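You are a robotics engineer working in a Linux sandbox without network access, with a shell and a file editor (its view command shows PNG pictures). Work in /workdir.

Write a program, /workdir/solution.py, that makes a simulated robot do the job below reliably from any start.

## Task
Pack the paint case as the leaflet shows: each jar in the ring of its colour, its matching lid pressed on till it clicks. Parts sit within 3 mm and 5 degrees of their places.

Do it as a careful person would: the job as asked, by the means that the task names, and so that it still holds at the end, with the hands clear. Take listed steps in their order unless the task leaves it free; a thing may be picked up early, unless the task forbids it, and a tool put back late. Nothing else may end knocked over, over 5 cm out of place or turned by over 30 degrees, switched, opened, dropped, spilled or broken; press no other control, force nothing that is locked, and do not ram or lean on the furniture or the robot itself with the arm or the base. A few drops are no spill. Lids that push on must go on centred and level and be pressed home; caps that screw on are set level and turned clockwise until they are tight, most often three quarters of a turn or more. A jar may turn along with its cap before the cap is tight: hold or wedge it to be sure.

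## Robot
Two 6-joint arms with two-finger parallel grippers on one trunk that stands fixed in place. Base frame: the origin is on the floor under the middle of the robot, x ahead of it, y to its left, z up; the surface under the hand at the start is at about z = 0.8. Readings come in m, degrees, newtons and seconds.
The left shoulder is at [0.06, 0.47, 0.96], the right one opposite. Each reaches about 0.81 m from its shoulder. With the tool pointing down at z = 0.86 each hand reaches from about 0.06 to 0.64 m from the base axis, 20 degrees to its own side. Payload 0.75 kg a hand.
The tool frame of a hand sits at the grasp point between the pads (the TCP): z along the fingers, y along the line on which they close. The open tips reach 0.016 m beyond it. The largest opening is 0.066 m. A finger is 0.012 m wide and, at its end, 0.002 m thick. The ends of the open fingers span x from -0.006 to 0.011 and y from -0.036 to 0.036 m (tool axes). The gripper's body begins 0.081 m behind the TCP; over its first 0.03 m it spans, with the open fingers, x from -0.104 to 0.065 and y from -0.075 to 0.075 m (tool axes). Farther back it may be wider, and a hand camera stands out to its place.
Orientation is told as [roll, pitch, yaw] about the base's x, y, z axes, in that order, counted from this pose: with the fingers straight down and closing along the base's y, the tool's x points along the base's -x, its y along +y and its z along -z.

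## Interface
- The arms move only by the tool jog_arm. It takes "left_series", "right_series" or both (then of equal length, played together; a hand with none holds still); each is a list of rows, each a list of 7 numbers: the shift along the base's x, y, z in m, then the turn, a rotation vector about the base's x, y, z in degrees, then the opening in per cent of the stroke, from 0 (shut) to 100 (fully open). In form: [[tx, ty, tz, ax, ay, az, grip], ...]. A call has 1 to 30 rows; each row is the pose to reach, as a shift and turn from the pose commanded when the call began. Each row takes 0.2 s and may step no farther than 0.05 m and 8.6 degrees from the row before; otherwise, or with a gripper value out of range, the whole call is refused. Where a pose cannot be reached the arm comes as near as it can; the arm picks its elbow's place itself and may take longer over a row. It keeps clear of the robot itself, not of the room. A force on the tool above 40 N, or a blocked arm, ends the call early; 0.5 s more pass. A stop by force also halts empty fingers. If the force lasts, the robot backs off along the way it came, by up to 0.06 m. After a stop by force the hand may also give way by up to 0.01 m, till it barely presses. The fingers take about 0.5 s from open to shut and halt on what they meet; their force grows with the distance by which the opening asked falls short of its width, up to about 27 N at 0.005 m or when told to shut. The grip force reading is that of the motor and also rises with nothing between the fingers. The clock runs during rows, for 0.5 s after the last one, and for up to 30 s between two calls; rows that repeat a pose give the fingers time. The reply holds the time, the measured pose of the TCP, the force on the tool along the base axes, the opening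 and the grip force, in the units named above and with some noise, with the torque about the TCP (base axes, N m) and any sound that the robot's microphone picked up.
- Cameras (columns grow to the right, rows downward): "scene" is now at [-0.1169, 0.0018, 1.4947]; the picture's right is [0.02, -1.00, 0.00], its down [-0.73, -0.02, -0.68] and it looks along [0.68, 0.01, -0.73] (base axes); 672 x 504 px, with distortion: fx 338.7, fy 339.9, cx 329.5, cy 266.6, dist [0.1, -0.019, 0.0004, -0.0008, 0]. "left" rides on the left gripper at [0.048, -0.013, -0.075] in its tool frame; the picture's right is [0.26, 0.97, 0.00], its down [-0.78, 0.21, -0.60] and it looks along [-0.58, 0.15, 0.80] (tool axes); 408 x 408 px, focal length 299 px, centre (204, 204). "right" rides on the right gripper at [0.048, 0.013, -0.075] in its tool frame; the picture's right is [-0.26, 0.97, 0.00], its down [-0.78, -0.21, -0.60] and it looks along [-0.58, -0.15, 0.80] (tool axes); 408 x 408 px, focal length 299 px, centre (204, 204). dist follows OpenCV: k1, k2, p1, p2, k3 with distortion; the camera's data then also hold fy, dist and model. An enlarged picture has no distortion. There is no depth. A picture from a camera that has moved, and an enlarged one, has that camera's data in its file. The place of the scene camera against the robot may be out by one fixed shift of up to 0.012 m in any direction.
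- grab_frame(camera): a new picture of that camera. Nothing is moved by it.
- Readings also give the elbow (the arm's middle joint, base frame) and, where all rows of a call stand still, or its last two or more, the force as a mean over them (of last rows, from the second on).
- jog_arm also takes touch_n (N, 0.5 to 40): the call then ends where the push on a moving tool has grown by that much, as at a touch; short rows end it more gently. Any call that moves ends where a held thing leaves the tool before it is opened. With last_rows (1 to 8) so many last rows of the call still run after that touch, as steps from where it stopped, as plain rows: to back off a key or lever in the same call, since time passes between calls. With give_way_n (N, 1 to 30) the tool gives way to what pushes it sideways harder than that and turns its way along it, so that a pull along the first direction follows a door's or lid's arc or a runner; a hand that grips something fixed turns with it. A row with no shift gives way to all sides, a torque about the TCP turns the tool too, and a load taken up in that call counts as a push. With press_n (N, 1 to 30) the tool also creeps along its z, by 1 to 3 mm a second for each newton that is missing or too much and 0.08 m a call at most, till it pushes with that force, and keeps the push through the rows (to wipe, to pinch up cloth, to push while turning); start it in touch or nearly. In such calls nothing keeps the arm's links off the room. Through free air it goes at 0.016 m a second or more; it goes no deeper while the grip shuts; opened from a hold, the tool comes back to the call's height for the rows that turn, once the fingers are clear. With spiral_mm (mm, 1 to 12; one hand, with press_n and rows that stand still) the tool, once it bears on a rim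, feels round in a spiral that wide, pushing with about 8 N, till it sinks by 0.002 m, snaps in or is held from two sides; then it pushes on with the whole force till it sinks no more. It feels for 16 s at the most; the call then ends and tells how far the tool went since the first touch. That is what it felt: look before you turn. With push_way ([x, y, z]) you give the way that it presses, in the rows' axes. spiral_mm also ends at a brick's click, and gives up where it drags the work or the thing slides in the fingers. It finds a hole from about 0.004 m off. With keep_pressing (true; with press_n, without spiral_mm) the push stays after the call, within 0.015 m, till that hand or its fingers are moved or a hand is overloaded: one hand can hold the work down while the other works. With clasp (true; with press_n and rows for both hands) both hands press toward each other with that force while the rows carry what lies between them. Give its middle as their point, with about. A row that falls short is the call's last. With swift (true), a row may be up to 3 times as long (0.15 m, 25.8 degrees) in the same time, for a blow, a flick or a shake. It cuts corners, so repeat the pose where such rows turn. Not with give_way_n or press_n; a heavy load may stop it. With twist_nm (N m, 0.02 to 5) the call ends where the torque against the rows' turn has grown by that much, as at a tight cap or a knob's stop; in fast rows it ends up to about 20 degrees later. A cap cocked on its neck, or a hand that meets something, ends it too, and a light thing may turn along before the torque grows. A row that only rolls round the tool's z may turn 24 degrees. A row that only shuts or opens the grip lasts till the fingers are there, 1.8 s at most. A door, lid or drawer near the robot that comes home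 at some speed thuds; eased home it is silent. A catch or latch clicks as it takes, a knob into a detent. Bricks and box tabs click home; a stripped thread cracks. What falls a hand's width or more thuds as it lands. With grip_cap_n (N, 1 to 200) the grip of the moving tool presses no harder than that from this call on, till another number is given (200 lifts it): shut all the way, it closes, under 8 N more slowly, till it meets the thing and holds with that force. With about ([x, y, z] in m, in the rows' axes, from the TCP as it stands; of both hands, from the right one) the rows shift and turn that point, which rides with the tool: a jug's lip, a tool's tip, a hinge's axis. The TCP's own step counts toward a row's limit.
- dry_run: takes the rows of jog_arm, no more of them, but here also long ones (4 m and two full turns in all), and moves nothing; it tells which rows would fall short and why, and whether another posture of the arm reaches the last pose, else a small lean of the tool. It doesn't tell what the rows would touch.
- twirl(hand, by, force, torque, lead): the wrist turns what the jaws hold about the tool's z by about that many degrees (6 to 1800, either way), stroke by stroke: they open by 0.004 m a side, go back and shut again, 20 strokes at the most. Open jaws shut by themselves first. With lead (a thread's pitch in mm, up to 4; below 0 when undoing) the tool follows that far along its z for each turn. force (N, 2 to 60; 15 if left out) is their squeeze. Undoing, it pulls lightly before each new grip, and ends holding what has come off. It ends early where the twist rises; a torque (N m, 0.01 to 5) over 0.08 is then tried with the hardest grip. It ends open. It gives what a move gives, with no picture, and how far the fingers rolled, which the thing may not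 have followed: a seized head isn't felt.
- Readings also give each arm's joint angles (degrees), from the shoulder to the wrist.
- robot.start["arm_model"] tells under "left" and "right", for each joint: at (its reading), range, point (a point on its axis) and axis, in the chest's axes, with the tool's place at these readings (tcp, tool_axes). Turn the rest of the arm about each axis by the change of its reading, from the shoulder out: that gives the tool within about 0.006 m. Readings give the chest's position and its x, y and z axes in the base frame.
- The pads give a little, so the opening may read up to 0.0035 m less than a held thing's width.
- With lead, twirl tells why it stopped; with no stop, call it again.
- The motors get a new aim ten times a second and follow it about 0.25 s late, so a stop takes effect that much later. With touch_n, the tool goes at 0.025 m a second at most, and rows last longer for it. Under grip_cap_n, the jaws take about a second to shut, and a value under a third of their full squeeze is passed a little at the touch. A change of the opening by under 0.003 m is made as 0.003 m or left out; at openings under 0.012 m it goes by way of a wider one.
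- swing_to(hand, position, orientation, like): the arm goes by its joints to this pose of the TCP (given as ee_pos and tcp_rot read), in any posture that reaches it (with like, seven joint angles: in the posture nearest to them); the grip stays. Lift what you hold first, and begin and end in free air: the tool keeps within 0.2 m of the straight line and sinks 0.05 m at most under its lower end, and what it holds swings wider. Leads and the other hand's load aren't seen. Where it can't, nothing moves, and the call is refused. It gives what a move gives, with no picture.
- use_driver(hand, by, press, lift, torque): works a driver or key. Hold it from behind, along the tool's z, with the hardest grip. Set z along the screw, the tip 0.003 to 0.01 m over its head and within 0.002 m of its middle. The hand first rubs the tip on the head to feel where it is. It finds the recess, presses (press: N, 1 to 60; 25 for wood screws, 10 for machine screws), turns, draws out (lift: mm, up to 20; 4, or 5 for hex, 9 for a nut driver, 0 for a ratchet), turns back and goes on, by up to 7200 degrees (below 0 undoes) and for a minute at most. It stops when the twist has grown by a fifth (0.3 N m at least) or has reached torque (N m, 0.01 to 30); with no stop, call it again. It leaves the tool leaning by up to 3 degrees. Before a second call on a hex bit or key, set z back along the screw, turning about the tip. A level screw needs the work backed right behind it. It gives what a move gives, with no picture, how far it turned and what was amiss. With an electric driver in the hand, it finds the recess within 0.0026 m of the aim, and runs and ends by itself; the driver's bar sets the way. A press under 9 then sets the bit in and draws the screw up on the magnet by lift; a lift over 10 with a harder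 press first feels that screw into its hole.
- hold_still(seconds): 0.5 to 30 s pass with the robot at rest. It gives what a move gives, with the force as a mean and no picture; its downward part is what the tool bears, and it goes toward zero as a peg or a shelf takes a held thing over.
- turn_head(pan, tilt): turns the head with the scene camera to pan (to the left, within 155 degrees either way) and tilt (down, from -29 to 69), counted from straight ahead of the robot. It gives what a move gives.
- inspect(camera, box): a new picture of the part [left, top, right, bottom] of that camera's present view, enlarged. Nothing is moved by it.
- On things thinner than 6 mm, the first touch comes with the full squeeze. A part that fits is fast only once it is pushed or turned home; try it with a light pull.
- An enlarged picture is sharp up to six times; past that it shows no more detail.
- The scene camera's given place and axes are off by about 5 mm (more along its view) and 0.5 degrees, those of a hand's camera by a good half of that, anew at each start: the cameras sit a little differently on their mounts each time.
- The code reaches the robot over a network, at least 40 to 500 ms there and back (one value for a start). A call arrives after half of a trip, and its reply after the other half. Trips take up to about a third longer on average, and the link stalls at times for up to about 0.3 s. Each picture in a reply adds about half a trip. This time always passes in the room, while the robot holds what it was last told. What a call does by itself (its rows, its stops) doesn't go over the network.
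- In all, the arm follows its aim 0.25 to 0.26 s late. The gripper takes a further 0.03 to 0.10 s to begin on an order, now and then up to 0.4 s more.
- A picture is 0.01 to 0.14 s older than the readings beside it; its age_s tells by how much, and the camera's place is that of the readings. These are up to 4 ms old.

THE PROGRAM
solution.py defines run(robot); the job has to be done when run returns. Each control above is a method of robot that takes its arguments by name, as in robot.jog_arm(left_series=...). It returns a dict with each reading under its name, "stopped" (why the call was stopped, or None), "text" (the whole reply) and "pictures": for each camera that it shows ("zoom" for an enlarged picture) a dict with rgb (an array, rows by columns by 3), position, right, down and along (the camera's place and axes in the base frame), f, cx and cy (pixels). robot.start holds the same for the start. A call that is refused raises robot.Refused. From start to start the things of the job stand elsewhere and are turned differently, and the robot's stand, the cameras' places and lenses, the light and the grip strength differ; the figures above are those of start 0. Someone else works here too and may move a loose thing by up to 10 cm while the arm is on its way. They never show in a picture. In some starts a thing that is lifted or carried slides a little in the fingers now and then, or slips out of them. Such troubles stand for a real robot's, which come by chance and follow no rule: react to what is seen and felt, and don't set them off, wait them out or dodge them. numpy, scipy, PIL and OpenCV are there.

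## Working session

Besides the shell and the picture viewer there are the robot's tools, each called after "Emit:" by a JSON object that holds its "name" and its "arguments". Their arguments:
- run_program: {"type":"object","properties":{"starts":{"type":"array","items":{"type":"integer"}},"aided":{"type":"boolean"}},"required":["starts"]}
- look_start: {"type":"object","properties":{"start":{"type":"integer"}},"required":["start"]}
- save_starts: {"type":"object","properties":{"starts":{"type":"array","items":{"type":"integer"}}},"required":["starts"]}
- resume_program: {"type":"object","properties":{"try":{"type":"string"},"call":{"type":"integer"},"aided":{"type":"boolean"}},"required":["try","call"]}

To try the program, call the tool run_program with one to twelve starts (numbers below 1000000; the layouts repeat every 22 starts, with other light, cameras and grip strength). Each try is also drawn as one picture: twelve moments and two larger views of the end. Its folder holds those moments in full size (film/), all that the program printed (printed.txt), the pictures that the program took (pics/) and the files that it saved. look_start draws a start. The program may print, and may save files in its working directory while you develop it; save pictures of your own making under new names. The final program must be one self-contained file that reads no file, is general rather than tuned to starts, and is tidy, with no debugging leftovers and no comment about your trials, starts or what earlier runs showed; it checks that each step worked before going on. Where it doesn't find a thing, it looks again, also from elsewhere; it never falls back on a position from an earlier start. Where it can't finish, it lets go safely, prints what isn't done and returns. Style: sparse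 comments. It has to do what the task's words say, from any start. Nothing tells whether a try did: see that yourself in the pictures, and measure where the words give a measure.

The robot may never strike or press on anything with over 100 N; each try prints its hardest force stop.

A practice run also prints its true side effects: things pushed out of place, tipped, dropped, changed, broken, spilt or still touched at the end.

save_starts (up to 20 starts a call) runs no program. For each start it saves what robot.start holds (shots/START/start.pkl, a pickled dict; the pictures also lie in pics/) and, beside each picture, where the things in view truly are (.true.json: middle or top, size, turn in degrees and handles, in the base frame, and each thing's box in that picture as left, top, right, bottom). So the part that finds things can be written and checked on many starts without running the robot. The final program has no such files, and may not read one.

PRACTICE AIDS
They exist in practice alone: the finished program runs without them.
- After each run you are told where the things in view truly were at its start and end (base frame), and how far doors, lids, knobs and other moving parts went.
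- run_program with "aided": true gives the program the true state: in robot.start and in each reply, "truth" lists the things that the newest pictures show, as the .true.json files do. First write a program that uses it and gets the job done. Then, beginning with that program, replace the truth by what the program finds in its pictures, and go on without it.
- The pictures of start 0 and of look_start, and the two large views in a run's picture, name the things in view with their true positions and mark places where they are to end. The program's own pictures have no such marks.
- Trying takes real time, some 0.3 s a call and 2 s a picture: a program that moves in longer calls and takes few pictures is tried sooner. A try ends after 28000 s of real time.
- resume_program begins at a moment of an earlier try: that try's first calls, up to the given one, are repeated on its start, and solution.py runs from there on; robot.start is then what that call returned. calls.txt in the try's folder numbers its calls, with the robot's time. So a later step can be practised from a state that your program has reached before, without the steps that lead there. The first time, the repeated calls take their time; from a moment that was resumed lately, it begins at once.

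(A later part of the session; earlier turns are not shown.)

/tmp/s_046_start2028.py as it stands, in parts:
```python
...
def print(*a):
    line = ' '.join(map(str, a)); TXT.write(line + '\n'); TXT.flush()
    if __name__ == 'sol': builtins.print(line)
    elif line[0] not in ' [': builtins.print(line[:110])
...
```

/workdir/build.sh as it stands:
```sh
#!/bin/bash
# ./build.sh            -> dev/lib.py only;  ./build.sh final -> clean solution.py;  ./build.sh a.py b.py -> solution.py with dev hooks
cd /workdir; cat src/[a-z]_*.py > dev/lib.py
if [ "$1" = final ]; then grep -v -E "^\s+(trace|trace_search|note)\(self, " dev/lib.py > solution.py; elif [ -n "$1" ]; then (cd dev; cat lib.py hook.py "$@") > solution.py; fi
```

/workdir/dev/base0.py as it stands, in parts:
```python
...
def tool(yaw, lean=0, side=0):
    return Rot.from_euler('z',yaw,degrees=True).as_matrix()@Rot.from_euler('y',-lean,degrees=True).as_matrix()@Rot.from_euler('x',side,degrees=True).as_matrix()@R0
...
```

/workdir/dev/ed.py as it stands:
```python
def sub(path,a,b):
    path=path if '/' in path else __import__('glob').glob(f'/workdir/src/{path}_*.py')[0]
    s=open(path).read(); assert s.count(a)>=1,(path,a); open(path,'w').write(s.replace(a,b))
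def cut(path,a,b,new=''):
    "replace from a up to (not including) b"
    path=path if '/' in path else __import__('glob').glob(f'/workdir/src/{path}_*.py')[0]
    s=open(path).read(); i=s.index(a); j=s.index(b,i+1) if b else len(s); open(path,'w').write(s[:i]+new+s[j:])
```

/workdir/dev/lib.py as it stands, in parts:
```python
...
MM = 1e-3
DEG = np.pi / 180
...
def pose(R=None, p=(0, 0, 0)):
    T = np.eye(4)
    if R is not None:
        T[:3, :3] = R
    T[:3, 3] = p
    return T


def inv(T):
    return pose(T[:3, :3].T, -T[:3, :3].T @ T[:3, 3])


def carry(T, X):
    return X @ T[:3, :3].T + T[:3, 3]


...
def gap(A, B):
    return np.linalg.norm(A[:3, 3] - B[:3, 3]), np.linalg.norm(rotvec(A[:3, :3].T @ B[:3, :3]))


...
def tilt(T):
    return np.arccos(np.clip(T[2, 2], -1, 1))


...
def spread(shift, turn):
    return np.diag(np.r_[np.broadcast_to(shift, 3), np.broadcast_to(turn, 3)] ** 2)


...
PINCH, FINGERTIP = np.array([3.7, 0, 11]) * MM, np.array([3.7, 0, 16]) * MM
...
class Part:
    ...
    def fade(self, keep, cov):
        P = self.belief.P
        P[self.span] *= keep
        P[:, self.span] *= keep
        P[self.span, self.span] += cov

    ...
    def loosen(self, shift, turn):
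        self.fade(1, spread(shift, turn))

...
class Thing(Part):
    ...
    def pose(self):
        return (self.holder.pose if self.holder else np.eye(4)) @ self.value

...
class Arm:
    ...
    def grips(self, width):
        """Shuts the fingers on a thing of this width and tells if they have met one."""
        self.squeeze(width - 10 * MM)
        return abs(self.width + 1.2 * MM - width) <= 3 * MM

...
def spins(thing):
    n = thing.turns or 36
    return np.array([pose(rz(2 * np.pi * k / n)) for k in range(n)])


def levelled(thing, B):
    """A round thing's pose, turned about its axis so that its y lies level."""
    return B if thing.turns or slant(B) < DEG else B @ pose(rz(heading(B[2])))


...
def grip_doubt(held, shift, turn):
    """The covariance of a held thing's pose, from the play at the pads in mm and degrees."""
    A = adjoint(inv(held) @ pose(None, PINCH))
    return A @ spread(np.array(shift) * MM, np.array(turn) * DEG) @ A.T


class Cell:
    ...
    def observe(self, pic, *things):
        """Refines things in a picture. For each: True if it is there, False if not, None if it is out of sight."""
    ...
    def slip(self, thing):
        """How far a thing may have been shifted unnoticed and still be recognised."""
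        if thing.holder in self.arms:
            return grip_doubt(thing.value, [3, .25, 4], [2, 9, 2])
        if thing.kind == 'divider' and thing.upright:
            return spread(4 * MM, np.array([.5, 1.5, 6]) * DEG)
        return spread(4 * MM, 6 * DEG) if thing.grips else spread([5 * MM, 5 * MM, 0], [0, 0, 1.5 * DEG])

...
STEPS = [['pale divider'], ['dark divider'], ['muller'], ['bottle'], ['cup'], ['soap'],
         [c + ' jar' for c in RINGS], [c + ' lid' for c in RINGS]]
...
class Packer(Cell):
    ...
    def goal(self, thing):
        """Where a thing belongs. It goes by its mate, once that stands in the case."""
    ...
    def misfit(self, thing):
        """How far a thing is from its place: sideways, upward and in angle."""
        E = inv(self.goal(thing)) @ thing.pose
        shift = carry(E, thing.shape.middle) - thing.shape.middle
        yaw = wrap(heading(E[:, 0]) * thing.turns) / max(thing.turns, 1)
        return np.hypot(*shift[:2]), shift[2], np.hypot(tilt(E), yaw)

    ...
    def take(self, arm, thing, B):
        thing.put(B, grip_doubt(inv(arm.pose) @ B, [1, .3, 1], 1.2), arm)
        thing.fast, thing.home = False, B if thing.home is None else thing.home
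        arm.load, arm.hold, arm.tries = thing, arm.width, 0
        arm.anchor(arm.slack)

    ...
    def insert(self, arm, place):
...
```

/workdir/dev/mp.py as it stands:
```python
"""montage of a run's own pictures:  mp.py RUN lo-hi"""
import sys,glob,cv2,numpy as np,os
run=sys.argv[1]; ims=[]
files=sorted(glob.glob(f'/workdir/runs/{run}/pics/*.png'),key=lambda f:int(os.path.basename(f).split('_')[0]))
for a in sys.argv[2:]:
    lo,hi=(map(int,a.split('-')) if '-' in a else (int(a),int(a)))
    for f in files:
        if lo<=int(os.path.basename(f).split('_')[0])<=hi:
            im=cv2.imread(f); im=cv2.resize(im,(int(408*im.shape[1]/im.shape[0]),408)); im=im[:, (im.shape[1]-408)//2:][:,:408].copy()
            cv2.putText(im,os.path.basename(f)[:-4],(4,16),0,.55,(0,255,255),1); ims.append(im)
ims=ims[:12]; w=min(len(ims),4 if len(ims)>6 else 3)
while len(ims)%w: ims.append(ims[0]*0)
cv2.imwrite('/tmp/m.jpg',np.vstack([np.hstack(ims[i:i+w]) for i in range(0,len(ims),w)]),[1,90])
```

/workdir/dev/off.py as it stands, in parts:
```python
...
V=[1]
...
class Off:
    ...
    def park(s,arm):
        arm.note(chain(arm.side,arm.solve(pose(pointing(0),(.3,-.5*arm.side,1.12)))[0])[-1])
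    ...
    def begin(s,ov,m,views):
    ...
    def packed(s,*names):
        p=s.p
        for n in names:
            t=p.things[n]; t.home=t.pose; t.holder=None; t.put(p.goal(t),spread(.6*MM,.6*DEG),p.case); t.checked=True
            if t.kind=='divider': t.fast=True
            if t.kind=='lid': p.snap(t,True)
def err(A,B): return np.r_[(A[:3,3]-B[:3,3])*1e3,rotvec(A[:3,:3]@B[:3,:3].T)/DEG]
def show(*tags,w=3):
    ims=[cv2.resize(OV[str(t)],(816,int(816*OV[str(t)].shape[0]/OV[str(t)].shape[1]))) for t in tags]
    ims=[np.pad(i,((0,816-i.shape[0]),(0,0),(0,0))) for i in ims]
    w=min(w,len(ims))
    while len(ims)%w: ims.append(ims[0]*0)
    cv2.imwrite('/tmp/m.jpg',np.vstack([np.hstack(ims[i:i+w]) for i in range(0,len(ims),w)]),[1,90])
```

```bash
cd /workdir && python3 dev/mp.py 061_start2069 321-323 334 341 395 407 413 743-757 && cp /tmp/m.jpg /tmp/m1.jpg && python3 dev/mp.py 061_start2074 121-156 169-174 && cp /tmp/m.jpg /tmp/m2.jpg; python3 dev/mp.py 061_start2069 739-790 && cp /tmp/m.jpg /tmp/m3.jpg
```

```text
(no output)
```

View /tmp/m1.jpg

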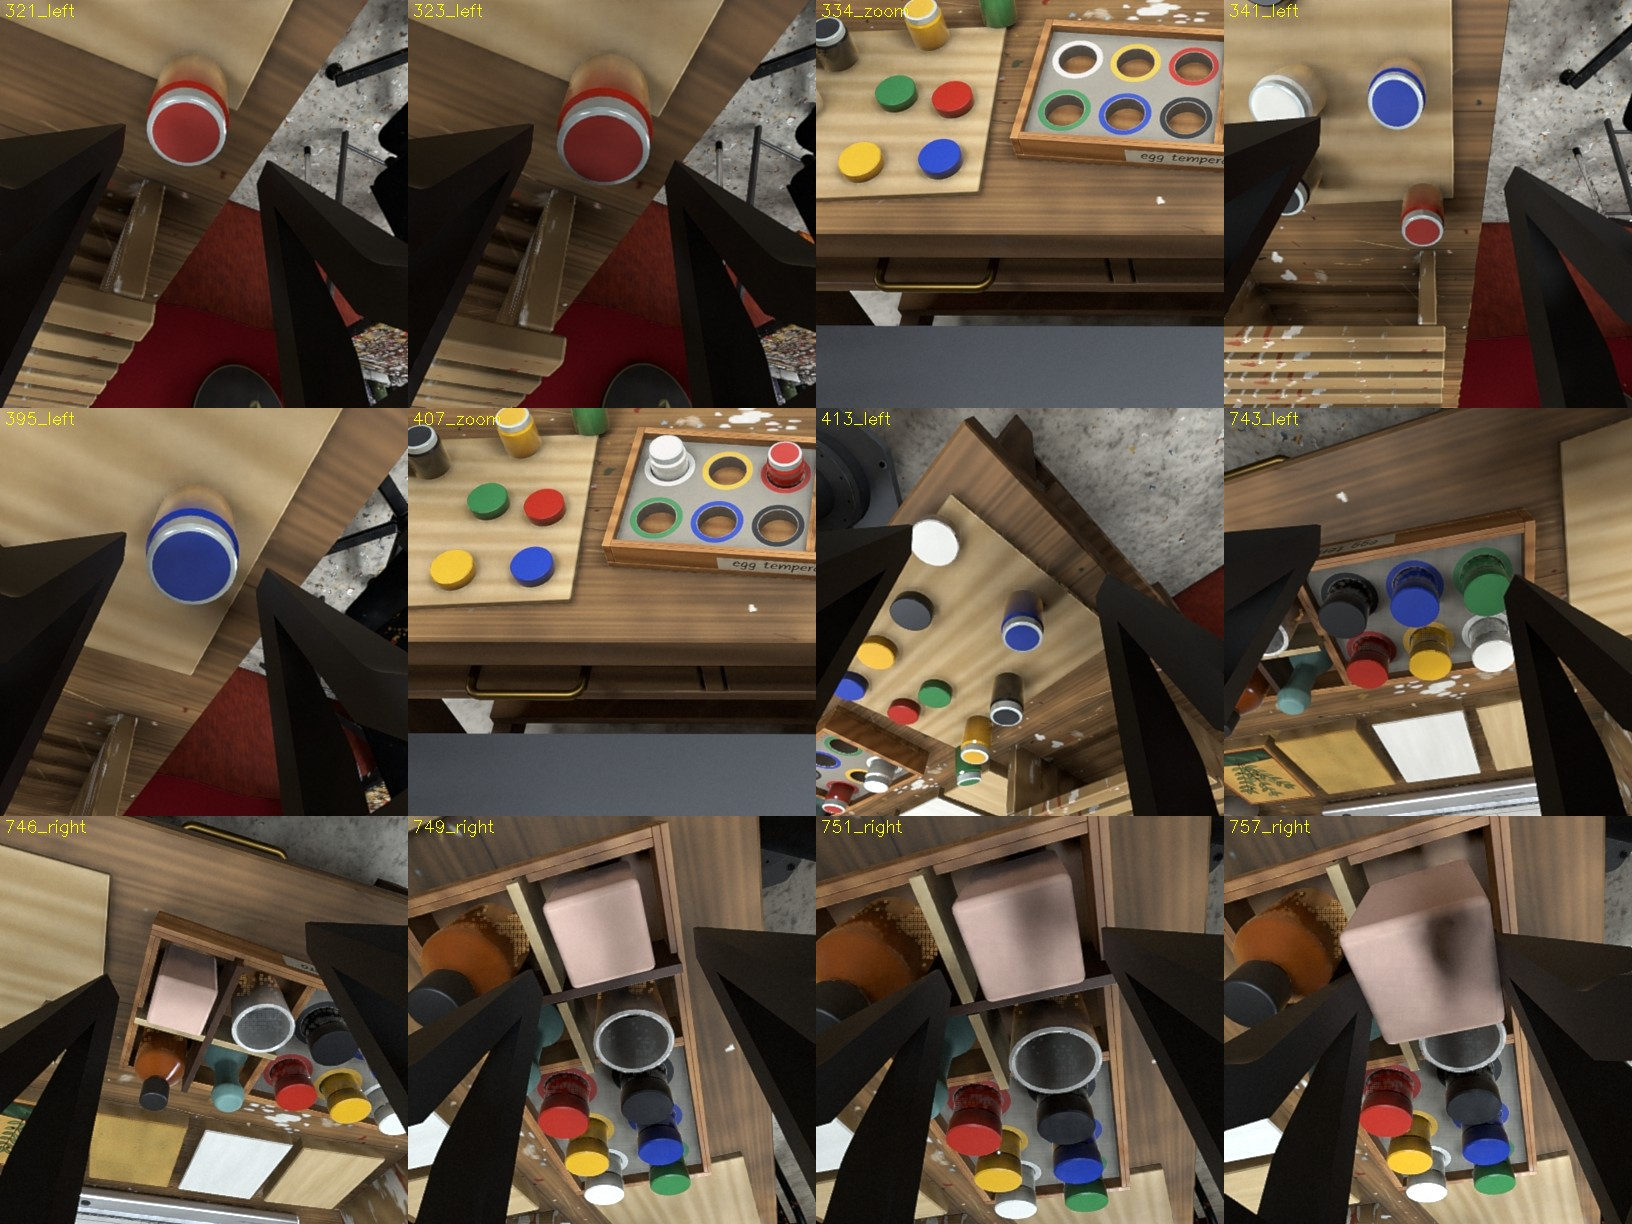

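View /tmp/m2.jpg

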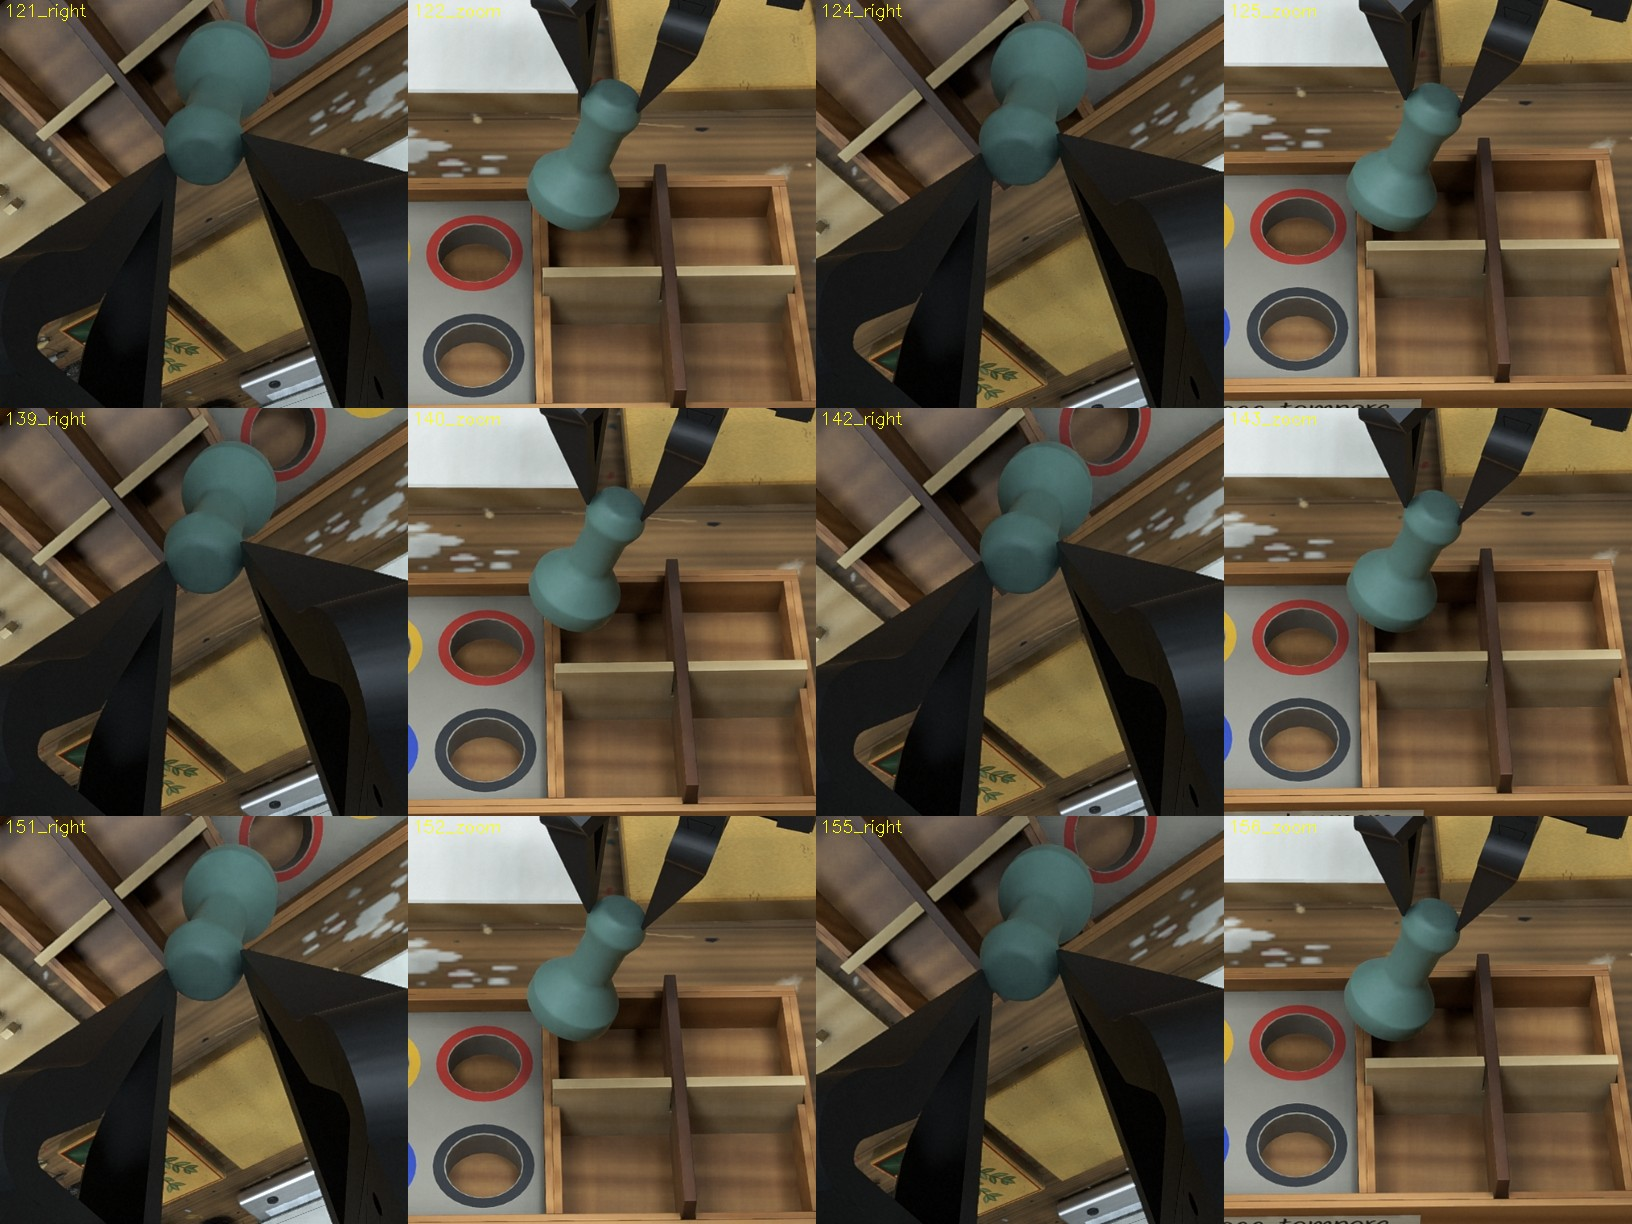

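```bash
cd /workdir && cat dev/off.py; cat dev/o1.py | head -60; grep -n "def muller_shape" -A8 src/c_models.py; cat src/e_belief.py
```

```text
"""offline reconstruction from a clean run's pictures"""
import sys,pickle,json,glob,os
sys.path.insert(0,'/workdir/dev')
if os.environ.get("LIB"):
    import importlib.util; sp=importlib.util.spec_from_file_location("lib",os.environ["LIB"]); sys.modules["lib"]=importlib.util.module_from_spec(sp); sp.loader.exec_module(sys.modules["lib"])
import lib
from lib import *
np.set_printoptions(precision=2,suppress=True,linewidth=170)
class Fake:
    class Refused(Exception): pass
    def __init__(s,start): s.start=pickle.load(open(f'/workdir/shots/{start}/start.pkl','rb')); s.n=0
OV={}
V=[1]
def trace(cell,pic,thing,sight,T,d,S,share,there):
    T2=T@twist(d)
    if V[0]: print(f'   {pic.tag} {thing.name} share {share:.2f} paint {sight.painted(T2):.2f} d', d[:3]*1e3, d[3:]/DEG, f'mah {np.sqrt(d@np.linalg.solve(S,d)):.1f}','' if there else 'LOST')
    draw(pic,sight,T2,(255,255,0) if there else (0,0,255))
def draw(pic,sight,T2,c):
    k=2 if pic.arm or pic.size[0]<700 else 1
    if pic.tag not in OV: OV[pic.tag]=cv2.resize((np.clip(pic.rgb,0,1)**.7*255).astype('u1'),None,fx=k,fy=k,interpolation=cv2.INTER_CUBIC)[...,::-1].copy()
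    for u in sight.outline(T2,1500)[1]: cv2.circle(OV[pic.tag],tuple(((u*k-.5)*16).astype(int)),11,c,-1,cv2.LINE_AA,4)
def trace_search(cell,thing,found,pic):
    if V[0]: print('  search',pic.tag,thing.name,[(round(float(m),2),round(tilt(B)/DEG),tuple((carry(inv(cell.case.pose),carry(B,thing.shape.middle))*1e3).round().astype(int).tolist())) for m,B in found[:4]])
lib.trace,lib.trace_search,lib.note=trace,trace_search,lambda *a:None
class Off:
    def __init__(s,run):
        s.dir=f'/workdir/runs/{run}/pics'; s.R=Fake(int(run.split('start')[1])); s.p=Packer(s.R)
        s.m0={a.name:a.mount.value.copy() for a in s.p.arms}
        for arm in s.p.arms:
            pic=s.p.picture([s.R.start['pictures'][arm.name]],arm); pic.tag='start'; s.p.calibrate(pic); s.park(arm)
    def park(s,arm):
        arm.note(chain(arm.side,arm.solve(pose(pointing(0),(.3,-.5*arm.side,1.12)))[0])[-1])
    def shot(s,n):
        f=glob.glob(f'{s.dir}/{n:03d}_*.png')[0]; d=json.load(open(f[:-3]+'json')); d['rgb']=cv2.imread(f)[...,::-1].copy(); d['cam']=f[:-4].split('_')[-1]; return d
    def pic(s,n,width=None):
        d=s.shot(n); arm=None
        if d['cam'] in s.m0:
            arm=s.p.arms[d['cam']=='right']; arm.note(camera_pose(d)@inv(s.m0[arm.name])); arm.flex.loosen(.2*MM,.03*DEG)
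            if width: arm.width=width*MM
        pic=s.p.picture([d],arm); pic.tag=str(n); return pic
    def survey(s,n):
        for a in s.p.arms: s.park(a)
        s.p.draw_map([s.shot(k) for k in range(n,n+8)]); s.p.map.tag=f'map{n}'
    def begin(s,ov,m,views):
        p=s.p; p.overview=s.shot(ov); p.head.reset(camera_pose(p.overview),spread(8*MM,.4*DEG)); s.survey(m); p.find_case(); p.balance(p.map)
        p.draw_map(p.map.shots); p.map.tag=f'map{m}'; p.outset=p.map.thumbnail(); p.take_stock(anew=False)
        for arm,vs in zip(p.arms,views):
            for i,n in enumerate(vs):
                pic=s.pic(n)
                if not i: P=p.belief.P.copy(); p.observe(pic,p.case); p.belief.P=P
                p.observe(pic,p.case)
            p.balance(pic); s.park(arm)
    def packed(s,*names):
        p=s.p
        for n in names:
            t=p.things[n]; t.home=t.pose; t.holder=None; t.put(p.goal(t),spread(.6*MM,.6*DEG),p.case); t.checked=True
            if t.kind=='divider': t.fast=True
            if t.kind=='lid': p.snap(t,True)
def err(A,B): return np.r_[(A[:3,3]-B[:3,3])*1e3,rotvec(A[:3,:3]@B[:3,:3].T)/DEG]
def show(*tags,w=3):
    ims=[cv2.resize(OV[str(t)],(816,int(816*OV[str(t)].shape[0]/OV[str(t)].shape[1]))) for t in tags]
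    ims=[np.pad(i,((0,816-i.shape[0]),(0,0),(0,0))) for i in ims]
    w=min(w,len(ims))
    while len(ims)%w: ims.append(ims[0]*0)
    cv2.imwrite('/tmp/m.jpg',np.vstack([np.hstack(ims[i:i+w]) for i in range(0,len(ims),w)]),[1,90])
from off import *
o=Off('056_start2065'); p=o.p; V[0]=0
o.begin(5,6,[(16,19),(24,26)])
pickle.dump(o,open('/tmp/o2065.pkl','wb')) if 0 else None
V[0]=1
o.packed(*[n for st in STEPS for n in st if n not in('blue lid','black lid')])
L=p.arms[0]
for n in (775,778,786,788,800): p.observe(o.pic(n,37 if n<780 else 46 if n==786 else 1),p.case)
lid,jar=p.things['blue lid'],p.things['blue jar']
print('lid',lid.pose[:3,3],tilt(lid.pose)/DEG)
for n in (803,805):
    pic=o.pic(n,50); lid.fade(1,p.slip(lid)*.04); p.observe(pic,lid); print('lid',lid.pose[:3,3]*1e3,tilt(lid.pose)/DEG)
g=[g for g in lid.grips if not g.makeshift]
B=lid.pose; 
best=min(((gap(T,L.pose)[1],i,j) for i,g in enumerate(lid.grips) for j,T in enumerate(levelled(lid,B)@spins(lid)@g.tool)))
print(best); g=lid.grips[best[1]]; print(np.arccos(-g.tool[2,2])/DEG, carry(g.tool,PINCH)*1e3)
pic=o.pic(811,36.5); p.take(L,lid,L.pose@inv(g.tool)); v0=lid.value.copy()
lid.fade(1,p.slip(lid)*.09); p.observe(pic,lid); print('inhand',err(lid.value,v0))
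for a,b in((814,815),(817,818)):
    pic=o.pic(a); lid.fade(1,p.slip(lid)*.01); p.observe(pic,p.case,jar,lid); print('inhand',err(lid.value,v0),'misfit',np.array(p.misfit(lid))/[MM,MM,DEG])
    p.observe(o.pic(b),p.case,jar,lid); print('inhand',err(lid.value,v0),'misfit',np.array(p.misfit(lid))/[MM,MM,DEG])
show(811,814,817,818,w=2)
75:def muller_shape():
76-    return Shape().lathe([(r, z, 'teal', 1, 0) for r, z in (
77-        (0, 0), (21.3, 0), (22.6, 1.5), (22.6, 11.4), (11, 26.9), (11, 52.2), (13.8, 57.7), (14.6, 62), (13.7, 66.5),
78-        (11.5, 70.8), (8, 73.1), (0, 73.1))]).done()
79-
80-
81-def bottle_shape():
82-    body = [(0, 0, .5), (20, 0, .3), (21.4, 2, .4), (21.2, 50, 1), (19.9, 54, 1), (15.6, 60, 1), (9, 66, 1)]
83-    return Shape().lathe([(r, z, 'amber', trust, 0) for r, z, trust in body] + [


# ---------------------------------------------------------------- what is believed

class Belief:
    """One Kalman filter over the errors of the cameras, the arms and the things, six numbers each."""
    SIZE = 6 * 32

    def __init__(self):
        self.P = np.zeros((self.SIZE, self.SIZE))
        self.parts = []

    def origin(self):
        return np.eye(4), np.zeros((6, self.SIZE))

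    def relate(self, eye, body):
        """The pose of one frame in another, and how its twist depends on the errors."""
        H = adjoint(inv(body[0])) @ (body[1] - eye[1])
        return inv(eye[0]) @ body[0], H, H @ self.P @ H.T + 1e-12 * np.eye(6)

    def learn(self, H, S, d, info, floor):
        blur = np.linalg.inv(np.eye(6) + info @ floor)
        prior = np.linalg.inv(S)
        after = np.linalg.inv(prior + blur @ info)
        K = self.P @ H.T @ prior
        change = K @ after @ blur @ (prior + info) @ d
        self.P -= K @ (S - after) @ K.T
        self.P = (self.P + self.P.T) / 2
        for part in self.parts:
            part.value = part.value @ twist(change[part.span])


class Part:
    """An uncertain pose within a belief. A frame is a pose with its Jacobian."""

    def __init__(self, belief, value, cov):
        self.belief, self.span = belief, slice(6 * len(belief.parts), 6 * len(belief.parts) + 6)
        belief.parts.append(self)
        self.value = None
        self.reset(value, cov)

    def fade(self, keep, cov):
        P = self.belief.P
        P[self.span] *= keep
        P[:, self.span] *= keep
        P[self.span, self.span] += cov

    def reset(self, value, cov):
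        self.value = value
        self.fade(0, cov)

    def loosen(self, shift, turn):
        self.fade(1, spread(shift, turn))

    def after(self, frame):
        T, J = frame[0] @ self.value, frame[1].copy()
        J[:, self.span] += adjoint(T)
        return T, J


class Thing(Part):
    """A loose thing. Its pose is kept relative to its holder: a hand, the case, or nothing."""

    def __init__(self, belief, name, shape, turns=0, grips=()):
        super().__init__(belief, None, np.zeros((6, 6)))
        self.name, self.shape, self.grips, self.turns = name, shape, grips, turns
        self.kind = name.split()[-1] if ' ' in name else 'tool' if grips else name
        self.reversible = shape.round and any(grasp.makeshift for grasp in grips)
        self.value, self.holder, self.known = np.eye(4), None, False
        self.checked, self.fast, self.home = False, False, None
        self.last, self.hints, self.refuted, self.shunned, self.bumps = None, [], [], [], []

    def frame(self):
        return self.after(self.holder.frame() if self.holder else self.belief.origin())

    @property
    def pose(self):
        return (self.holder.pose if self.holder else np.eye(4)) @ self.value

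    @property
    def upright(self):
        return tilt(self.pose) < (15 if self.kind == 'divider' else 6) * DEG

    def put(self, T, cov, holder=None):
        self.holder, self.known = holder, True
        self.reset(inv(holder.pose) @ T if holder else T, cov)

    def forget(self, refuted=False):
        self.last, self.hints, self.holder, self.known = self.pose[:2, 3], [], None, False
        if refuted:
            self.refuted.append(self.last)
```

Emit:
{"name": "save_starts", "arguments": {"starts": [2074,2069]}}

```text
shots/2074: start.pkl, pics/000_scene.true.json, pics/000_right.true.json, pics/000_left.true.json
shots/2069: start.pkl, pics/000_scene.true.json, pics/000_right.true.json, pics/000_left.true.json
```

```bash
cd /workdir/dev && cat > o9.py <<'EOF'
from off import *
o=Off('061_start2074'); p=o.p; V[0]=0
o.begin(5,6,[(16,18),(23,25)])
o.packed('pale divider','dark divider')
R=p.arms[1]
for n in (54,58,62,71,86,89,96,99,107): p.observe(o.pic(n,5 if n not in (71,107) else 15),p.case)
V[0]=1
t=p.things['muller']
print('thing',t.pose[:3,3],tilt(t.pose)/DEG)
for n in (109,111):
    pic=o.pic(n,40.4); t.fade(1,p.slip(t)*.04); p.observe(pic,t); print('thing',t.pose[:3,3]*1e3,tilt(t.pose)/DEG)
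B=t.pose
best=min(((gap(T,R.pose)[1]+g.cost*.01,i,j) for i,g in enumerate(t.grips) for j,T in enumerate(levelled(t,B)@spins(t)@g.tool)))
print(best); g=t.grips[best[1]]; print(np.arccos(-g.tool[2,2])/DEG, carry(g.tool,PINCH)*1e3)
pic=o.pic(118,27.5); p.take(R,t,R.pose@inv(g.tool)); v0=t.value.copy()
t.fade(1,p.slip(t)*.09); p.observe(pic,t); print('inhand',err(t.value,v0))
for a,b in((121,122),(124,125),(139,140),(142,143)):
    pic=o.pic(a); t.fade(1,p.slip(t)*.01); p.observe(pic,p.case,t); print('inhand',err(t.value,v0),'misfit',np.array(p.misfit(t))/[MM,MM,DEG])
    p.observe(o.pic(b),p.case,t); print('inhand',err(t.value,v0),'misfit',np.array(p.misfit(t))/[MM,MM,DEG])
show(111,118,121,122,124,125,w=3)
EOF
python3 o9.py; cp /tmp/m.jpg /tmp/m1.jpg; cat ../keep/src_055/*.py > /tmp/lib055.py; echo OLD; LIB=/tmp/lib055.py python3 o9.py | grep -v case
```

```text
thing [ 0.44 -0.4   0.8 ] 0.17096570354031818
   109 muller share 0.86 paint 0.95 d [-3.51  3.81  1.99] [-0.09  0.27 -0.04] mah 1.8 
thing [ 440.74 -395.9   806.6 ] 0.34180266276329097
   111 muller share 0.76 paint 0.88 d [0.04 0.25 0.84] [ 0.13 -0.31 -0.  ] mah 0.8 
thing [ 440.75 -395.64  807.13] 0.28891930391949733
(np.float64(0.013518959804965114), 1, 1)
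7.999999999999981 [ 0.  0. 59.]
   118 muller share 0.41 paint 0.68 d [ 22.49   2.51 -10.19] [  3.01 -21.48  -0.  ] mah 3.7 
inhand [-20.78   2.71  12.89  -2.92 -21.47   0.42]
   121 case share 0.70 paint 0.82 d [ 0.35  0.34 -0.1 ] [ 0.03 -0.09  0.06] mah 0.5 
   121 muller share 0.45 paint 0.88 d [ 1.03 -0.08 -0.14] [ 0.07 -0.83  0.05] mah 1.2 
inhand [-21.78   2.69  12.75  -2.98 -22.26   0.4 ] misfit [ 7.02 54.61 11.97]
   122 case share 0.85 paint 1.00 d [-0.02 -0.03  0.06] [ 0.02  0.01 -0.01] mah 0.4 
   122 muller share 0.78 paint 0.94 d [-21.91  10.09   5.93] [ 8.43 20.55 -0.38] mah 5.2 
inhand [  0.31  13.08  12.82 -11.15  -1.74   0.02] misfit [ 7.46 55.96 17.93]
   124 case share 0.85 paint 1.00 d [ 0.15 -0.15 -0.16] [-0.05 -0.04 -0.02] mah 0.5 
   124 muller share 0.80 paint 0.97 d [-1.67 -0.8   1.41] [-0.07  0.47  1.78] mah 2.8 
inhand [  1.95  12.11  10.94 -11.18  -1.33  -1.3 ] misfit [ 9.39 40.67 20.26]
   125 case share 0.90 paint 1.00 d [ 0.01 -0.03  0.05] [-0. -0. -0.] mah 0.1 
   125 muller share 0.76 paint 0.94 d [ 0.28 -0.19 -0.73] [ 0.08 -0.24  0.26] mah 1.7 
inhand [  1.84  12.14  11.3  -11.24  -1.42  -1.45] misfit [ 9.46 40.2  20.2 ]
   139 case share 0.83 paint 0.99 d [-0.22 -0.01 -0.08] [0.02 0.05 0.05] mah 0.8 
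   139 muller share 0.79 paint 0.97 d [ 6.37  1.46 -1.05] [ 1.69 -4.86  1.76] mah 1.8 
inhand [ -4.31  14.15  12.75 -13.12  -6.36  -2.28] misfit [12.02 52.   19.06]
   140 case share 0.90 paint 0.99 d [-0.03  0.02 -0.01] [-0.  0.  0.] mah 0.4 
   140 muller share 0.76 paint 0.93 d [-0.    0.32  1.09] [ 0.01 -0.22  0.07] mah 2.1 
inhand [ -4.14  14.14  11.73 -13.11  -6.52  -2.3 ] misfit [12.   53.26 19.02]
   142 case share 0.85 paint 1.00 d [ 0.02  0.16 -0.03] [ 0.02 -0.02  0.02] mah 0.5 
   142 muller share 0.81 paint 0.97 d [ 0.21 -0.21 -0.57] [ 0.07 -0.04  0.37] mah 1.4 
inhand [ -4.23  14.13  12.01 -13.18  -6.53  -2.47] misfit [ 9.51 41.39 19.29]
   143 case share 0.91 paint 0.99 d [-0.01 -0.02 -0.  ] [-0.  0.  0.] mah 0.3 
   143 muller share 0.75 paint 0.93 d [ 0.19 -0.17 -0.49] [-0.04 -0.21  0.02] mah 1.4 
inhand [ -4.29  14.11  12.2  -13.16  -6.62  -2.47] misfit [ 9.52 41.14 19.22]
OLD
thing [ 0.44 -0.4   0.8 ] 0.17096570354031818
   109 muller share 0.86 paint 0.95 d [-3.51  3.81  1.99] [-0.09  0.27 -0.04] mah 1.8 
thing [ 440.74 -395.9   806.6 ] 0.34180266276329097
   111 muller share 0.76 paint 0.88 d [0.04 0.25 0.84] [ 0.13 -0.31 -0.  ] mah 0.8 
thing [ 440.75 -395.64  807.13] 0.28891930391949733
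(np.float64(0.013518959804965114), 1, 1)
7.999999999999981 [ 0.  0. 59.]
   118 muller share 0.41 paint 0.69 d [ 22.53   2.54 -10.27] [  3.08 -21.46  -0.  ] mah 3.5 
inhand [-20.83   2.54  13.03  -3.03 -21.45   0.43]
   121 muller share 0.83 paint 0.96 d [ 0.04  0.03 -0.32] [0.35 0.33 0.02] mah 1.1 
inhand [  2.03  11.99  12.21 -11.36  -0.47   0.87] misfit [ 6.99 56.25 18.78]
   122 muller share 0.75 paint 0.94 d [-0.04  0.66  0.91] [-0.13 -0.38  0.05] mah 2.6 
inhand [  2.14  12.01  11.25 -11.34  -0.7    0.87] misfit [ 7.35 57.55 18.53]
   124 muller share 0.85 paint 0.97 d [ 0.38 -0.22 -0.57] [-0.02 -0.16  0.06] mah 1.2 
inhand [  1.92  11.96  11.58 -11.31  -0.83   0.85] misfit [ 9.36 39.97 20.63]
   125 muller share 0.76 paint 0.95 d [ 0.31 -0.26 -0.32] [-0.01 -0.26  0.06] mah 1.6 
inhand [  1.85  11.91  11.65 -11.28  -0.95   0.83] misfit [ 9.32 39.87 20.5 ]
   139 muller share 0.81 paint 0.97 d [ 6.23  1.9  -0.78] [ 2.01 -4.85  1.09] mah 1.5 
inhand [ -4.27  14.03  12.8  -13.33  -5.88   0.52] misfit [11.95 51.99 19.47]
   140 muller share 0.75 paint 0.93 d [0.05 0.12 0.96] [-0.19 -0.29 -0.01] mah 2.0 
inhand [ -4.14  13.94  11.89 -13.18  -6.09   0.54] misfit [11.93 53.12 19.25]
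   142 muller share 0.83 paint 0.97 d [ 0.21 -0.13 -0.66] [ 0.08 -0.    0.04] mah 1.2 
inhand [ -4.21  13.99  12.21 -13.25  -6.06   0.53] misfit [ 9.46 41.2  19.56]
   143 muller share 0.74 paint 0.93 d [ 0.25 -0.22 -0.5 ] [-0.14 -0.25  0.01] mah 1.6 
inhand [ -4.28  13.92  12.39 -13.17  -6.17   0.53] misfit [ 9.47 40.95 19.41]
```

View /tmp/m1.jpg

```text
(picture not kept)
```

```bash
cd /workdir && python3 - <<'EOF'
import sys; sys.path.insert(0,'/workdir/dev')
from ed import sub
sub('i',"""            return grip_doubt(thing.value, [3, .25, 4], [2, 9, 2])
""","""            roll = 7 if thing.name == 'muller' else 2  # its knob is round
            return grip_doubt(thing.value, [3, .25, 4], [roll, 9, 2])
""")
EOF
./build.sh; cd dev; python3 o9.py | grep -v case | head -12; cat hb1.py; ls held held3 | head -20
cat > o10.py <<'EOF'
from off import *
o=Off('061_start2069'); p=o.p; V[0]=0
o.begin(5,6,[(16,18),(23,25)])
o.packed('pale divider','dark divider')
R=p.arms[1]
for n in (50,53,58,82,85,94,101,104): p.observe(o.pic(n,5),p.case)
o.packed('muller','bottle','cup','soap')
tools=[p.things[n] for n in ('muller','bottle','cup','soap')]
for t in tools: t.loosen([1.3*MM,1.3*MM,0],[0,0,1.5*DEG])
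def rep():
    for t in tools: print('     ',t.name,(inv(p.goal(t))@t.pose)[:3,3]*1e3,np.array(p.misfit(t))/[MM,MM,DEG])
V[0]=1
p.observe(o.pic(313,51),p.case,tools[3]); rep()
p.observe(o.pic(315),p.case,*tools); p.observe(o.pic(317,66),p.case,*tools); rep()
o.packed(*STEPS[-2],*STEPS[-1])
for t in tools: t.loosen([.6 * MM, .6 * MM, .3 * MM], [.4 * DEG, .4 * DEG, .6 * DEG])
p.case.loosen([1 * MM, 1 * MM, 0], [0, 0, .3 * DEG]); o.park(R)
p.observe(o.pic(741),p.case,*tools); rep(); p.observe(o.pic(746,66),p.case,*tools); rep()
for n in (749,751): p.observe(o.pic(n,54),p.case,tools[3]); rep()
show(313,315,317,741,746,751,w=3)
EOF
python3 o10.py
```

```text
thing [ 0.44 -0.4   0.8 ] 0.17096570354031818
   109 muller share 0.86 paint 0.95 d [-3.51  3.81  1.99] [-0.09  0.27 -0.04] mah 1.8 
thing [ 440.74 -395.9   806.6 ] 0.34180266276329097
   111 muller share 0.76 paint 0.88 d [0.04 0.25 0.84] [ 0.13 -0.31 -0.  ] mah 0.8 
thing [ 440.75 -395.64  807.13] 0.28891930391949733
(np.float64(0.013518959804965114), 1, 1)
7.999999999999981 [ 0.  0. 59.]
   118 muller share 0.74 paint 0.83 d [ -0.14  11.72 -12.54] [11.22 -0.83  1.4 ] mah 3.4 
inhand [  1.92  11.67  12.1  -11.32  -0.83   0.17]
   121 muller share 0.82 paint 0.96 d [-0.04  0.11 -0.14] [0.19 0.22 0.  ] mah 0.7 
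inhand [  2.02  11.85  12.11 -11.51  -0.6    0.17] misfit [ 6.95 56.38 18.79]
   122 muller share 0.76 paint 0.94 d [0.07 0.67 0.74] [-0.18 -0.31  0.02] mah 2.8 
"""robustness of the in-hand fit: hb1.py kinds reps"""
from off import *
import time
V[0]=0; lib.trace=lambda *a:None
kinds=sys.argv[1].split(','); reps=int(sys.argv[2]); scale=float(sys.argv[3]); res=[]; t0=time.time()
for f in sorted(glob.glob('held3/*.lab')):
    o,items=pickle.load(open(f,'rb')); p=o.p
    P0=p.belief.P.copy(); vals=[q.value.copy() for q in p.belief.parts]
    for it in items:
        t=p.things[it['name']]; n=it['pics'][0]
        if t.kind not in kinds or '2065' in f and n>811 and n!=1250: continue
        if '2065' in f and n==811:
            for k,(x,h) in enumerate(((4.5,6.3),(6.2,8.9),(6.2,8.9))): it['label'][k]=inv(Grasp(x,h,38,0,17.7*DEG).tool)
        rng=np.random.default_rng(n+int(f[-12:-8]))
        for r in range(reps):
            p.belief.P=P0.copy()
            for q,v in zip(p.belief.parts,vals): q.value=v.copy()
            e=rng.uniform(-1,1,3)*[5*MM,3*MM,11*DEG]*scale; pin=pose(None,PINCH)
            v=pin@pose(ry(e[2]),(e[0],0,e[1]))@inv(pin)@it['label'][0]; v[1,3]+=carry(inv(v),PINCH)[1]*np.sign(v[1,1])
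            for k in range(3):
                pic=o.pic(it['pics'][k],it['width']/MM); arm=pic.arm
                if k==0: p.take(arm,t,arm.pose@v)
                t.fade(1,p.slip(t)*(.01 if k else .09)); ok=p.observe(pic,t)[0]
            L=it['label'][2]; d=np.linalg.norm((t.value-L)[:3,3])*1e3; a=np.degrees(np.arccos(min(1,t.value[:3,2]@L[:3,2])))
            res.append((d,a,ok))
            if d>2.5 or a>7 or not ok: print(f[-12:-8],t.name,n,'e',e/[MM,MM,DEG],'-> %.1f mm %.1f deg'%(d,a),ok,flush=True)
            arm.load=t.holder=None; t.known=False
R=np.array(res,float); print(len(R),'d',np.percentile(R[:,0],[50,90,97]),'a',np.percentile(R[:,1],[50,90,97]),'>3deg',(R[:,1]>3).sum(),'t %.0f'%(time.time()-t0))
held:
018_start8.pkl
018_start9.pkl
019_start0.pkl
019_start7.pkl
021_start2.pkl
021_start4.pkl

held3:
056_start2055.pkl
056_start2055.pkl.lab
056_start2056.pkl
056_start2056.pkl.lab
056_start2057.pkl
056_start2057.pkl.lab
056_start2058.pkl
056_start2058.pkl.lab
056_start2059.pkl
056_start2059.pkl.lab
056_start2060.pkl
   313 case share 0.75 paint 0.93 d [ 1.01  1.55 -0.66] [-0.01 -0.16 -0.11] mah 1.6 
   313 soap share 0.89 paint 1.00 d [1.93 0.71 0.6 ] [-0.02 -0.33  0.71] mah 1.7 
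      muller [0. 0. 0.] [ 0. -0.  0.]
      bottle [0. 0. 0.] [ 0. -0.  0.]
      cup [ 0. -0.  0.] [ 0. -0.  0.]
      soap [1.75 0.71 0.11] [1.76 0.11 0.75]
   315 case share 0.94 paint 0.97 d [-0.11  0.21  0.01] [0.03 0.02 0.03] mah 1.3 
   315 muller share 0.84 paint 0.92 d [0.97 0.75 0.03] [ 0.35 -0.16 -0.  ] mah 1.1 
   315 cup share 0.91 paint 0.76 d [-0.    0.32  0.08] [-0.24  0.11  0.  ] mah 0.5 
   315 soap share 0.80 paint 1.00 d [-0.15 -0.42 -0.61] [ 0.3   0.37 -0.06] mah 2.7 
   317 case share 0.90 paint 0.93 d [ 0.84 -0.44 -0.8 ] [-0.1  -0.13 -0.01] mah 0.8 
   317 muller share 0.80 paint 0.93 d [-0.09  0.23 -0.16] [0.17 0.06 0.01] mah 0.7 
   317 bottle share 0.81 paint 0.86 d [0.81 0.24 0.25] [-0.12 -0.02 -0.  ] mah 0.7 
   317 cup share 0.91 paint 0.65 d [ 0.03 -0.92  0.54] [ 0.06 -0.05 -0.01] mah 2.0 
   317 soap share 0.97 paint 0.98 d [ 0.33 -0.99  1.23] [-0.18  0.01  0.05] mah 2.8 
      muller [0.89 0.9  0.08] [1.03 0.07 0.44]
      bottle [0.64 0.38 0.07] [0.8  0.07 0.14]
      cup [-0.01 -0.17  0.46] [0.05 0.46 0.25]
      soap [ 1.65  0.34 -0.54] [ 1.64 -0.54  0.66]
   741 case share 0.90 paint 0.98 d [-0.13  0.19 -0.1 ] [0.01 0.01 0.07] mah 0.4 
   741 muller share 0.84 paint 0.92 d [ 0.12 -0.1  -0.15] [ 0.01  0.04 -0.  ] mah 0.4 
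   741 bottle share 0.79 paint 0.91 d [ 0.26 -0.07  0.3 ] [-0.11 -0.14 -0.  ] mah 0.6 
   741 cup share 0.91 paint 0.76 d [ 0.07  0.03 -0.03] [-0.06  0.06  0.  ] mah 0.2 
   741 soap share 0.77 paint 1.00 d [-0.02  0.27  0.28] [-0.13  0.24  0.05] mah 1.0 
      muller [1.   0.78 0.02] [1.08 0.02 0.42]
      bottle [0.87 0.31 0.15] [0.92 0.15 0.27]
      cup [ 0.05 -0.16  0.45] [0.09 0.45 0.31]
      soap [ 1.66  0.54 -0.44] [ 1.77 -0.44  0.55]
   746 case share 0.84 paint 0.89 d [ 0.65  0.06 -0.44] [-0.06 -0.07 -0.09] mah 0.5 
   746 muller share 0.81 paint 0.92 d [-0.1   0.09  0.14] [0.11 0.02 0.01] mah 0.6 
   746 bottle share 0.82 paint 0.87 d [ 0.1  -0.02  0.03] [ 0.06  0.02 -0.01] mah 0.4 
   746 cup share 0.89 paint 0.62 d [-0.03 -0.36  0.24] [ 0.06 -0.05 -0.01] mah 1.0 
   746 soap share 0.96 paint 0.98 d [ 0.94 -3.06  3.51] [-0.54 -0.62 -0.05] mah 1.2 
      muller [0.96 0.8  0.12] [1.04 0.12 0.49]
      bottle [0.89 0.37 0.13] [0.95 0.13 0.22]
      cup [ 0.02 -0.4   0.65] [0.27 0.64 0.27]
      soap [ 2.57 -2.31  2.64] [3.11 2.64 0.85]
   749 case share 0.67 paint 0.92 d [-0.03  0.68 -0.46] [ 0.01 -0.07 -0.04] mah 1.0 
   749 soap share 0.85 paint 0.99 d [-0.73  2.04 -2.13] [-0.54  0.32  0.48] mah 4.2 
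      muller [0.93 0.83 0.14] [1.03 0.14 0.5 ]
      bottle [0.84 0.38 0.16] [0.91 0.16 0.23]
      cup [ 0.   -0.27  0.58] [0.16 0.58 0.26]
      soap [ 1.86 -0.58 -0.21] [ 1.8  -0.21  1.16]
   751 case share 0.63 paint 0.83 d [ 0.   -0.66 -0.01] [-0.06 -0.02  0.03] mah 1.3 
   751 soap share 0.86 paint 0.99 d [-0.03  0.21  0.41] [ 0.05  0.01 -0.  ] mah 1.3 
      muller [0.92 0.84 0.14] [1.02 0.14 0.51]
      bottle [0.82 0.39 0.17] [0.9  0.17 0.23]
      cup [-0.01 -0.23  0.57] [0.12 0.57 0.25]
      soap [ 1.77 -0.39 -0.29] [ 1.72 -0.29  1.1 ]
```

```bash
cd /workdir && for r in runs/056_start* runs/061_start*; do echo -n "${r#runs/} "; ls $r/pics | grep png | sort -n | sed 's/.png//;s/_left/l/;s/_right/r/;s/_zoom/z/' | tail -14 | tr '\n' ' '; echo; done
python3 - <<'EOF'
import sys; sys.path.insert(0,'/workdir/dev')
from ed import sub
sub('i',"""            return spread(4 * MM, np.array([.5, 1.5, 6]) * DEG)
""","""            return spread(4 * MM, np.array([.5, 1.5, 6]) * DEG)
        if thing.kind == 'tool' and thing.upright and thing.holder is self.case:
            return spread(np.array([4, 4, .2]) * MM, 6 * DEG)
""")
EOF
./build.sh; cd dev; python3 o10.py | grep soap | tail -8; sed -n 1,200p ../src/d_vision.py | grep -n "def locate" -A60
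```

```text
056_start2055 582l 588l 590l 591z 593l 594z 605l 607l 608z 617l 618z 620z 622l 625r 
056_start2056 603l 609l 611l 612z 614l 615z 622l 625r 626z 636r 637z 639z 641l 644r 
056_start2057 700l 707l 709l 710z 712l 713z 720l 722l 723z 732l 733z 735z 737l 740r 
056_start2058 630l 631z 633l 634z 643l 644z 656l 658l 659z 668l 669z 671z 673l 676r 
056_start2059 702l 708l 710l 711z 714l 715z 722l 724l 725z 735l 736z 738z 740l 743r 
056_start2060 623l 629l 632l 633z 635l 636z 644l 647r 648z 658r 659z 661z 663l 667r 
056_start2061 749l 755l 757l 758z 760l 761z 768l 771l 772z 781l 782z 784z 786l 789r 
056_start2062 099z 100z 103r 106r 110r 118r 120r 121z 124l 126l 128l 135l 137l 138z 
056_start2063 641l 647l 649l 650z 653l 654z 661l 663l 664z 675l 676z 678z 680l 683r 
056_start2065 1595l 1598r 1600r 1602z 1603z 1604z 1605z 1606z 1607z 1608z 1609z 1610z 1612l 1615r 
056_start2066 627l 633l 635l 636z 638l 639z 646l 648l 649z 659l 660z 663z 665l 668r 
056_start2067 639l 646l 648l 649z 651l 652z 663l 665l 666z 676l 677z 680z 682l 685r 
061_start2068 653l 659l 661l 662z 664l 665z 673l 675l 676z 684l 685z 687z 689l 692r 
061_start2069 751r 757r 760r 761z 763r 764z 772r 775r 777z 779l 782r 784z 786l 790r 
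061_start2070 629l 635l 637l 638z 640l 641z 649l 652r 653z 663r 664z 666z 668l 672r 
061_start2071 727l 733l 735l 736z 738l 739z 746l 748l 749z 759l 760z 762z 765l 768r 
061_start2072 661l 667l 669l 670z 672l 673z 681l 684r 685z 695r 696z 698z 700l 703r 
061_start2073 682l 683z 690l 692l 693z 707l 708z 712l 713z 722l 723z 725z 727l 730r 
061_start2074 692l 693z 695l 696z 706l 707z 714l 716l 717z 725l 726z 728z 730l 734r 
061_start2075 632l 639l 641l 642z 644l 645z 652l 654l 655z 665l 666z 668z 671l 674r 
061_start2076 625l 631l 633l 634z 636l 637z 645l 647l 648z 658l 659z 661z 663l 666r 
061_start2077 596l 602l 604l 605z 607l 608z 616l 618l 619z 629l 630z 632z 634l 638r 
061_start2078 594l 600l 602l 603z 605l 606z 614l 616l 617z 627l 628z 630z 632l 635r 
061_start2079 686l 693l 695l 696z 698l 699z 706l 708l 709z 718l 719z 721z 723l 727r 
   741 soap share 0.77 paint 1.00 d [-0.02  0.27  0.28] [-0.13  0.24  0.05] mah 1.0 
      soap [ 1.66  0.54 -0.44] [ 1.77 -0.44  0.55]
   746 soap share 0.64 paint 0.99 d [0.1  0.03 0.63] [ 0.58 -0.21 -0.16] mah 1.9 
      soap [ 1.69  0.75 -0.28] [ 1.73 -0.28  0.78]
   749 soap share 0.87 paint 0.99 d [0.01 0.22 0.57] [-0.27 -0.13  0.18] mah 2.2 
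      soap [ 1.66  0.85 -0.34] [ 1.73 -0.34  0.77]
   751 soap share 0.87 paint 0.99 d [ 0.06 -0.18  0.47] [-0.15 -0.04  0.05] mah 1.1 
      soap [ 1.65  0.76 -0.27] [ 1.71 -0.27  0.74]
```

```bash
cd /workdir/dev && sed 's/if t.kind not in kinds/if t.name not in kinds/' hb1.py > hb4.py && cat ../keep/src_061/*.py > /tmp/lib061.py && (timeout 550 python3 hb4.py muller 4 1.3 > /tmp/new.txt 2>&1 & LIB=/tmp/lib061.py timeout 550 python3 hb4.py muller 4 1.3 > /tmp/old.txt 2>&1; wait); echo NEW; cat /tmp/new.txt; echo OLD; cat /tmp/old.txt
```

```text
NEW
52 d [0.29 1.71 2.03] a [0.12 1.6  2.6 ] >3deg 1 t 40
OLD
52 d [0.31 1.71 2.03] a [0.11 1.6  2.59] >3deg 1 t 40
```

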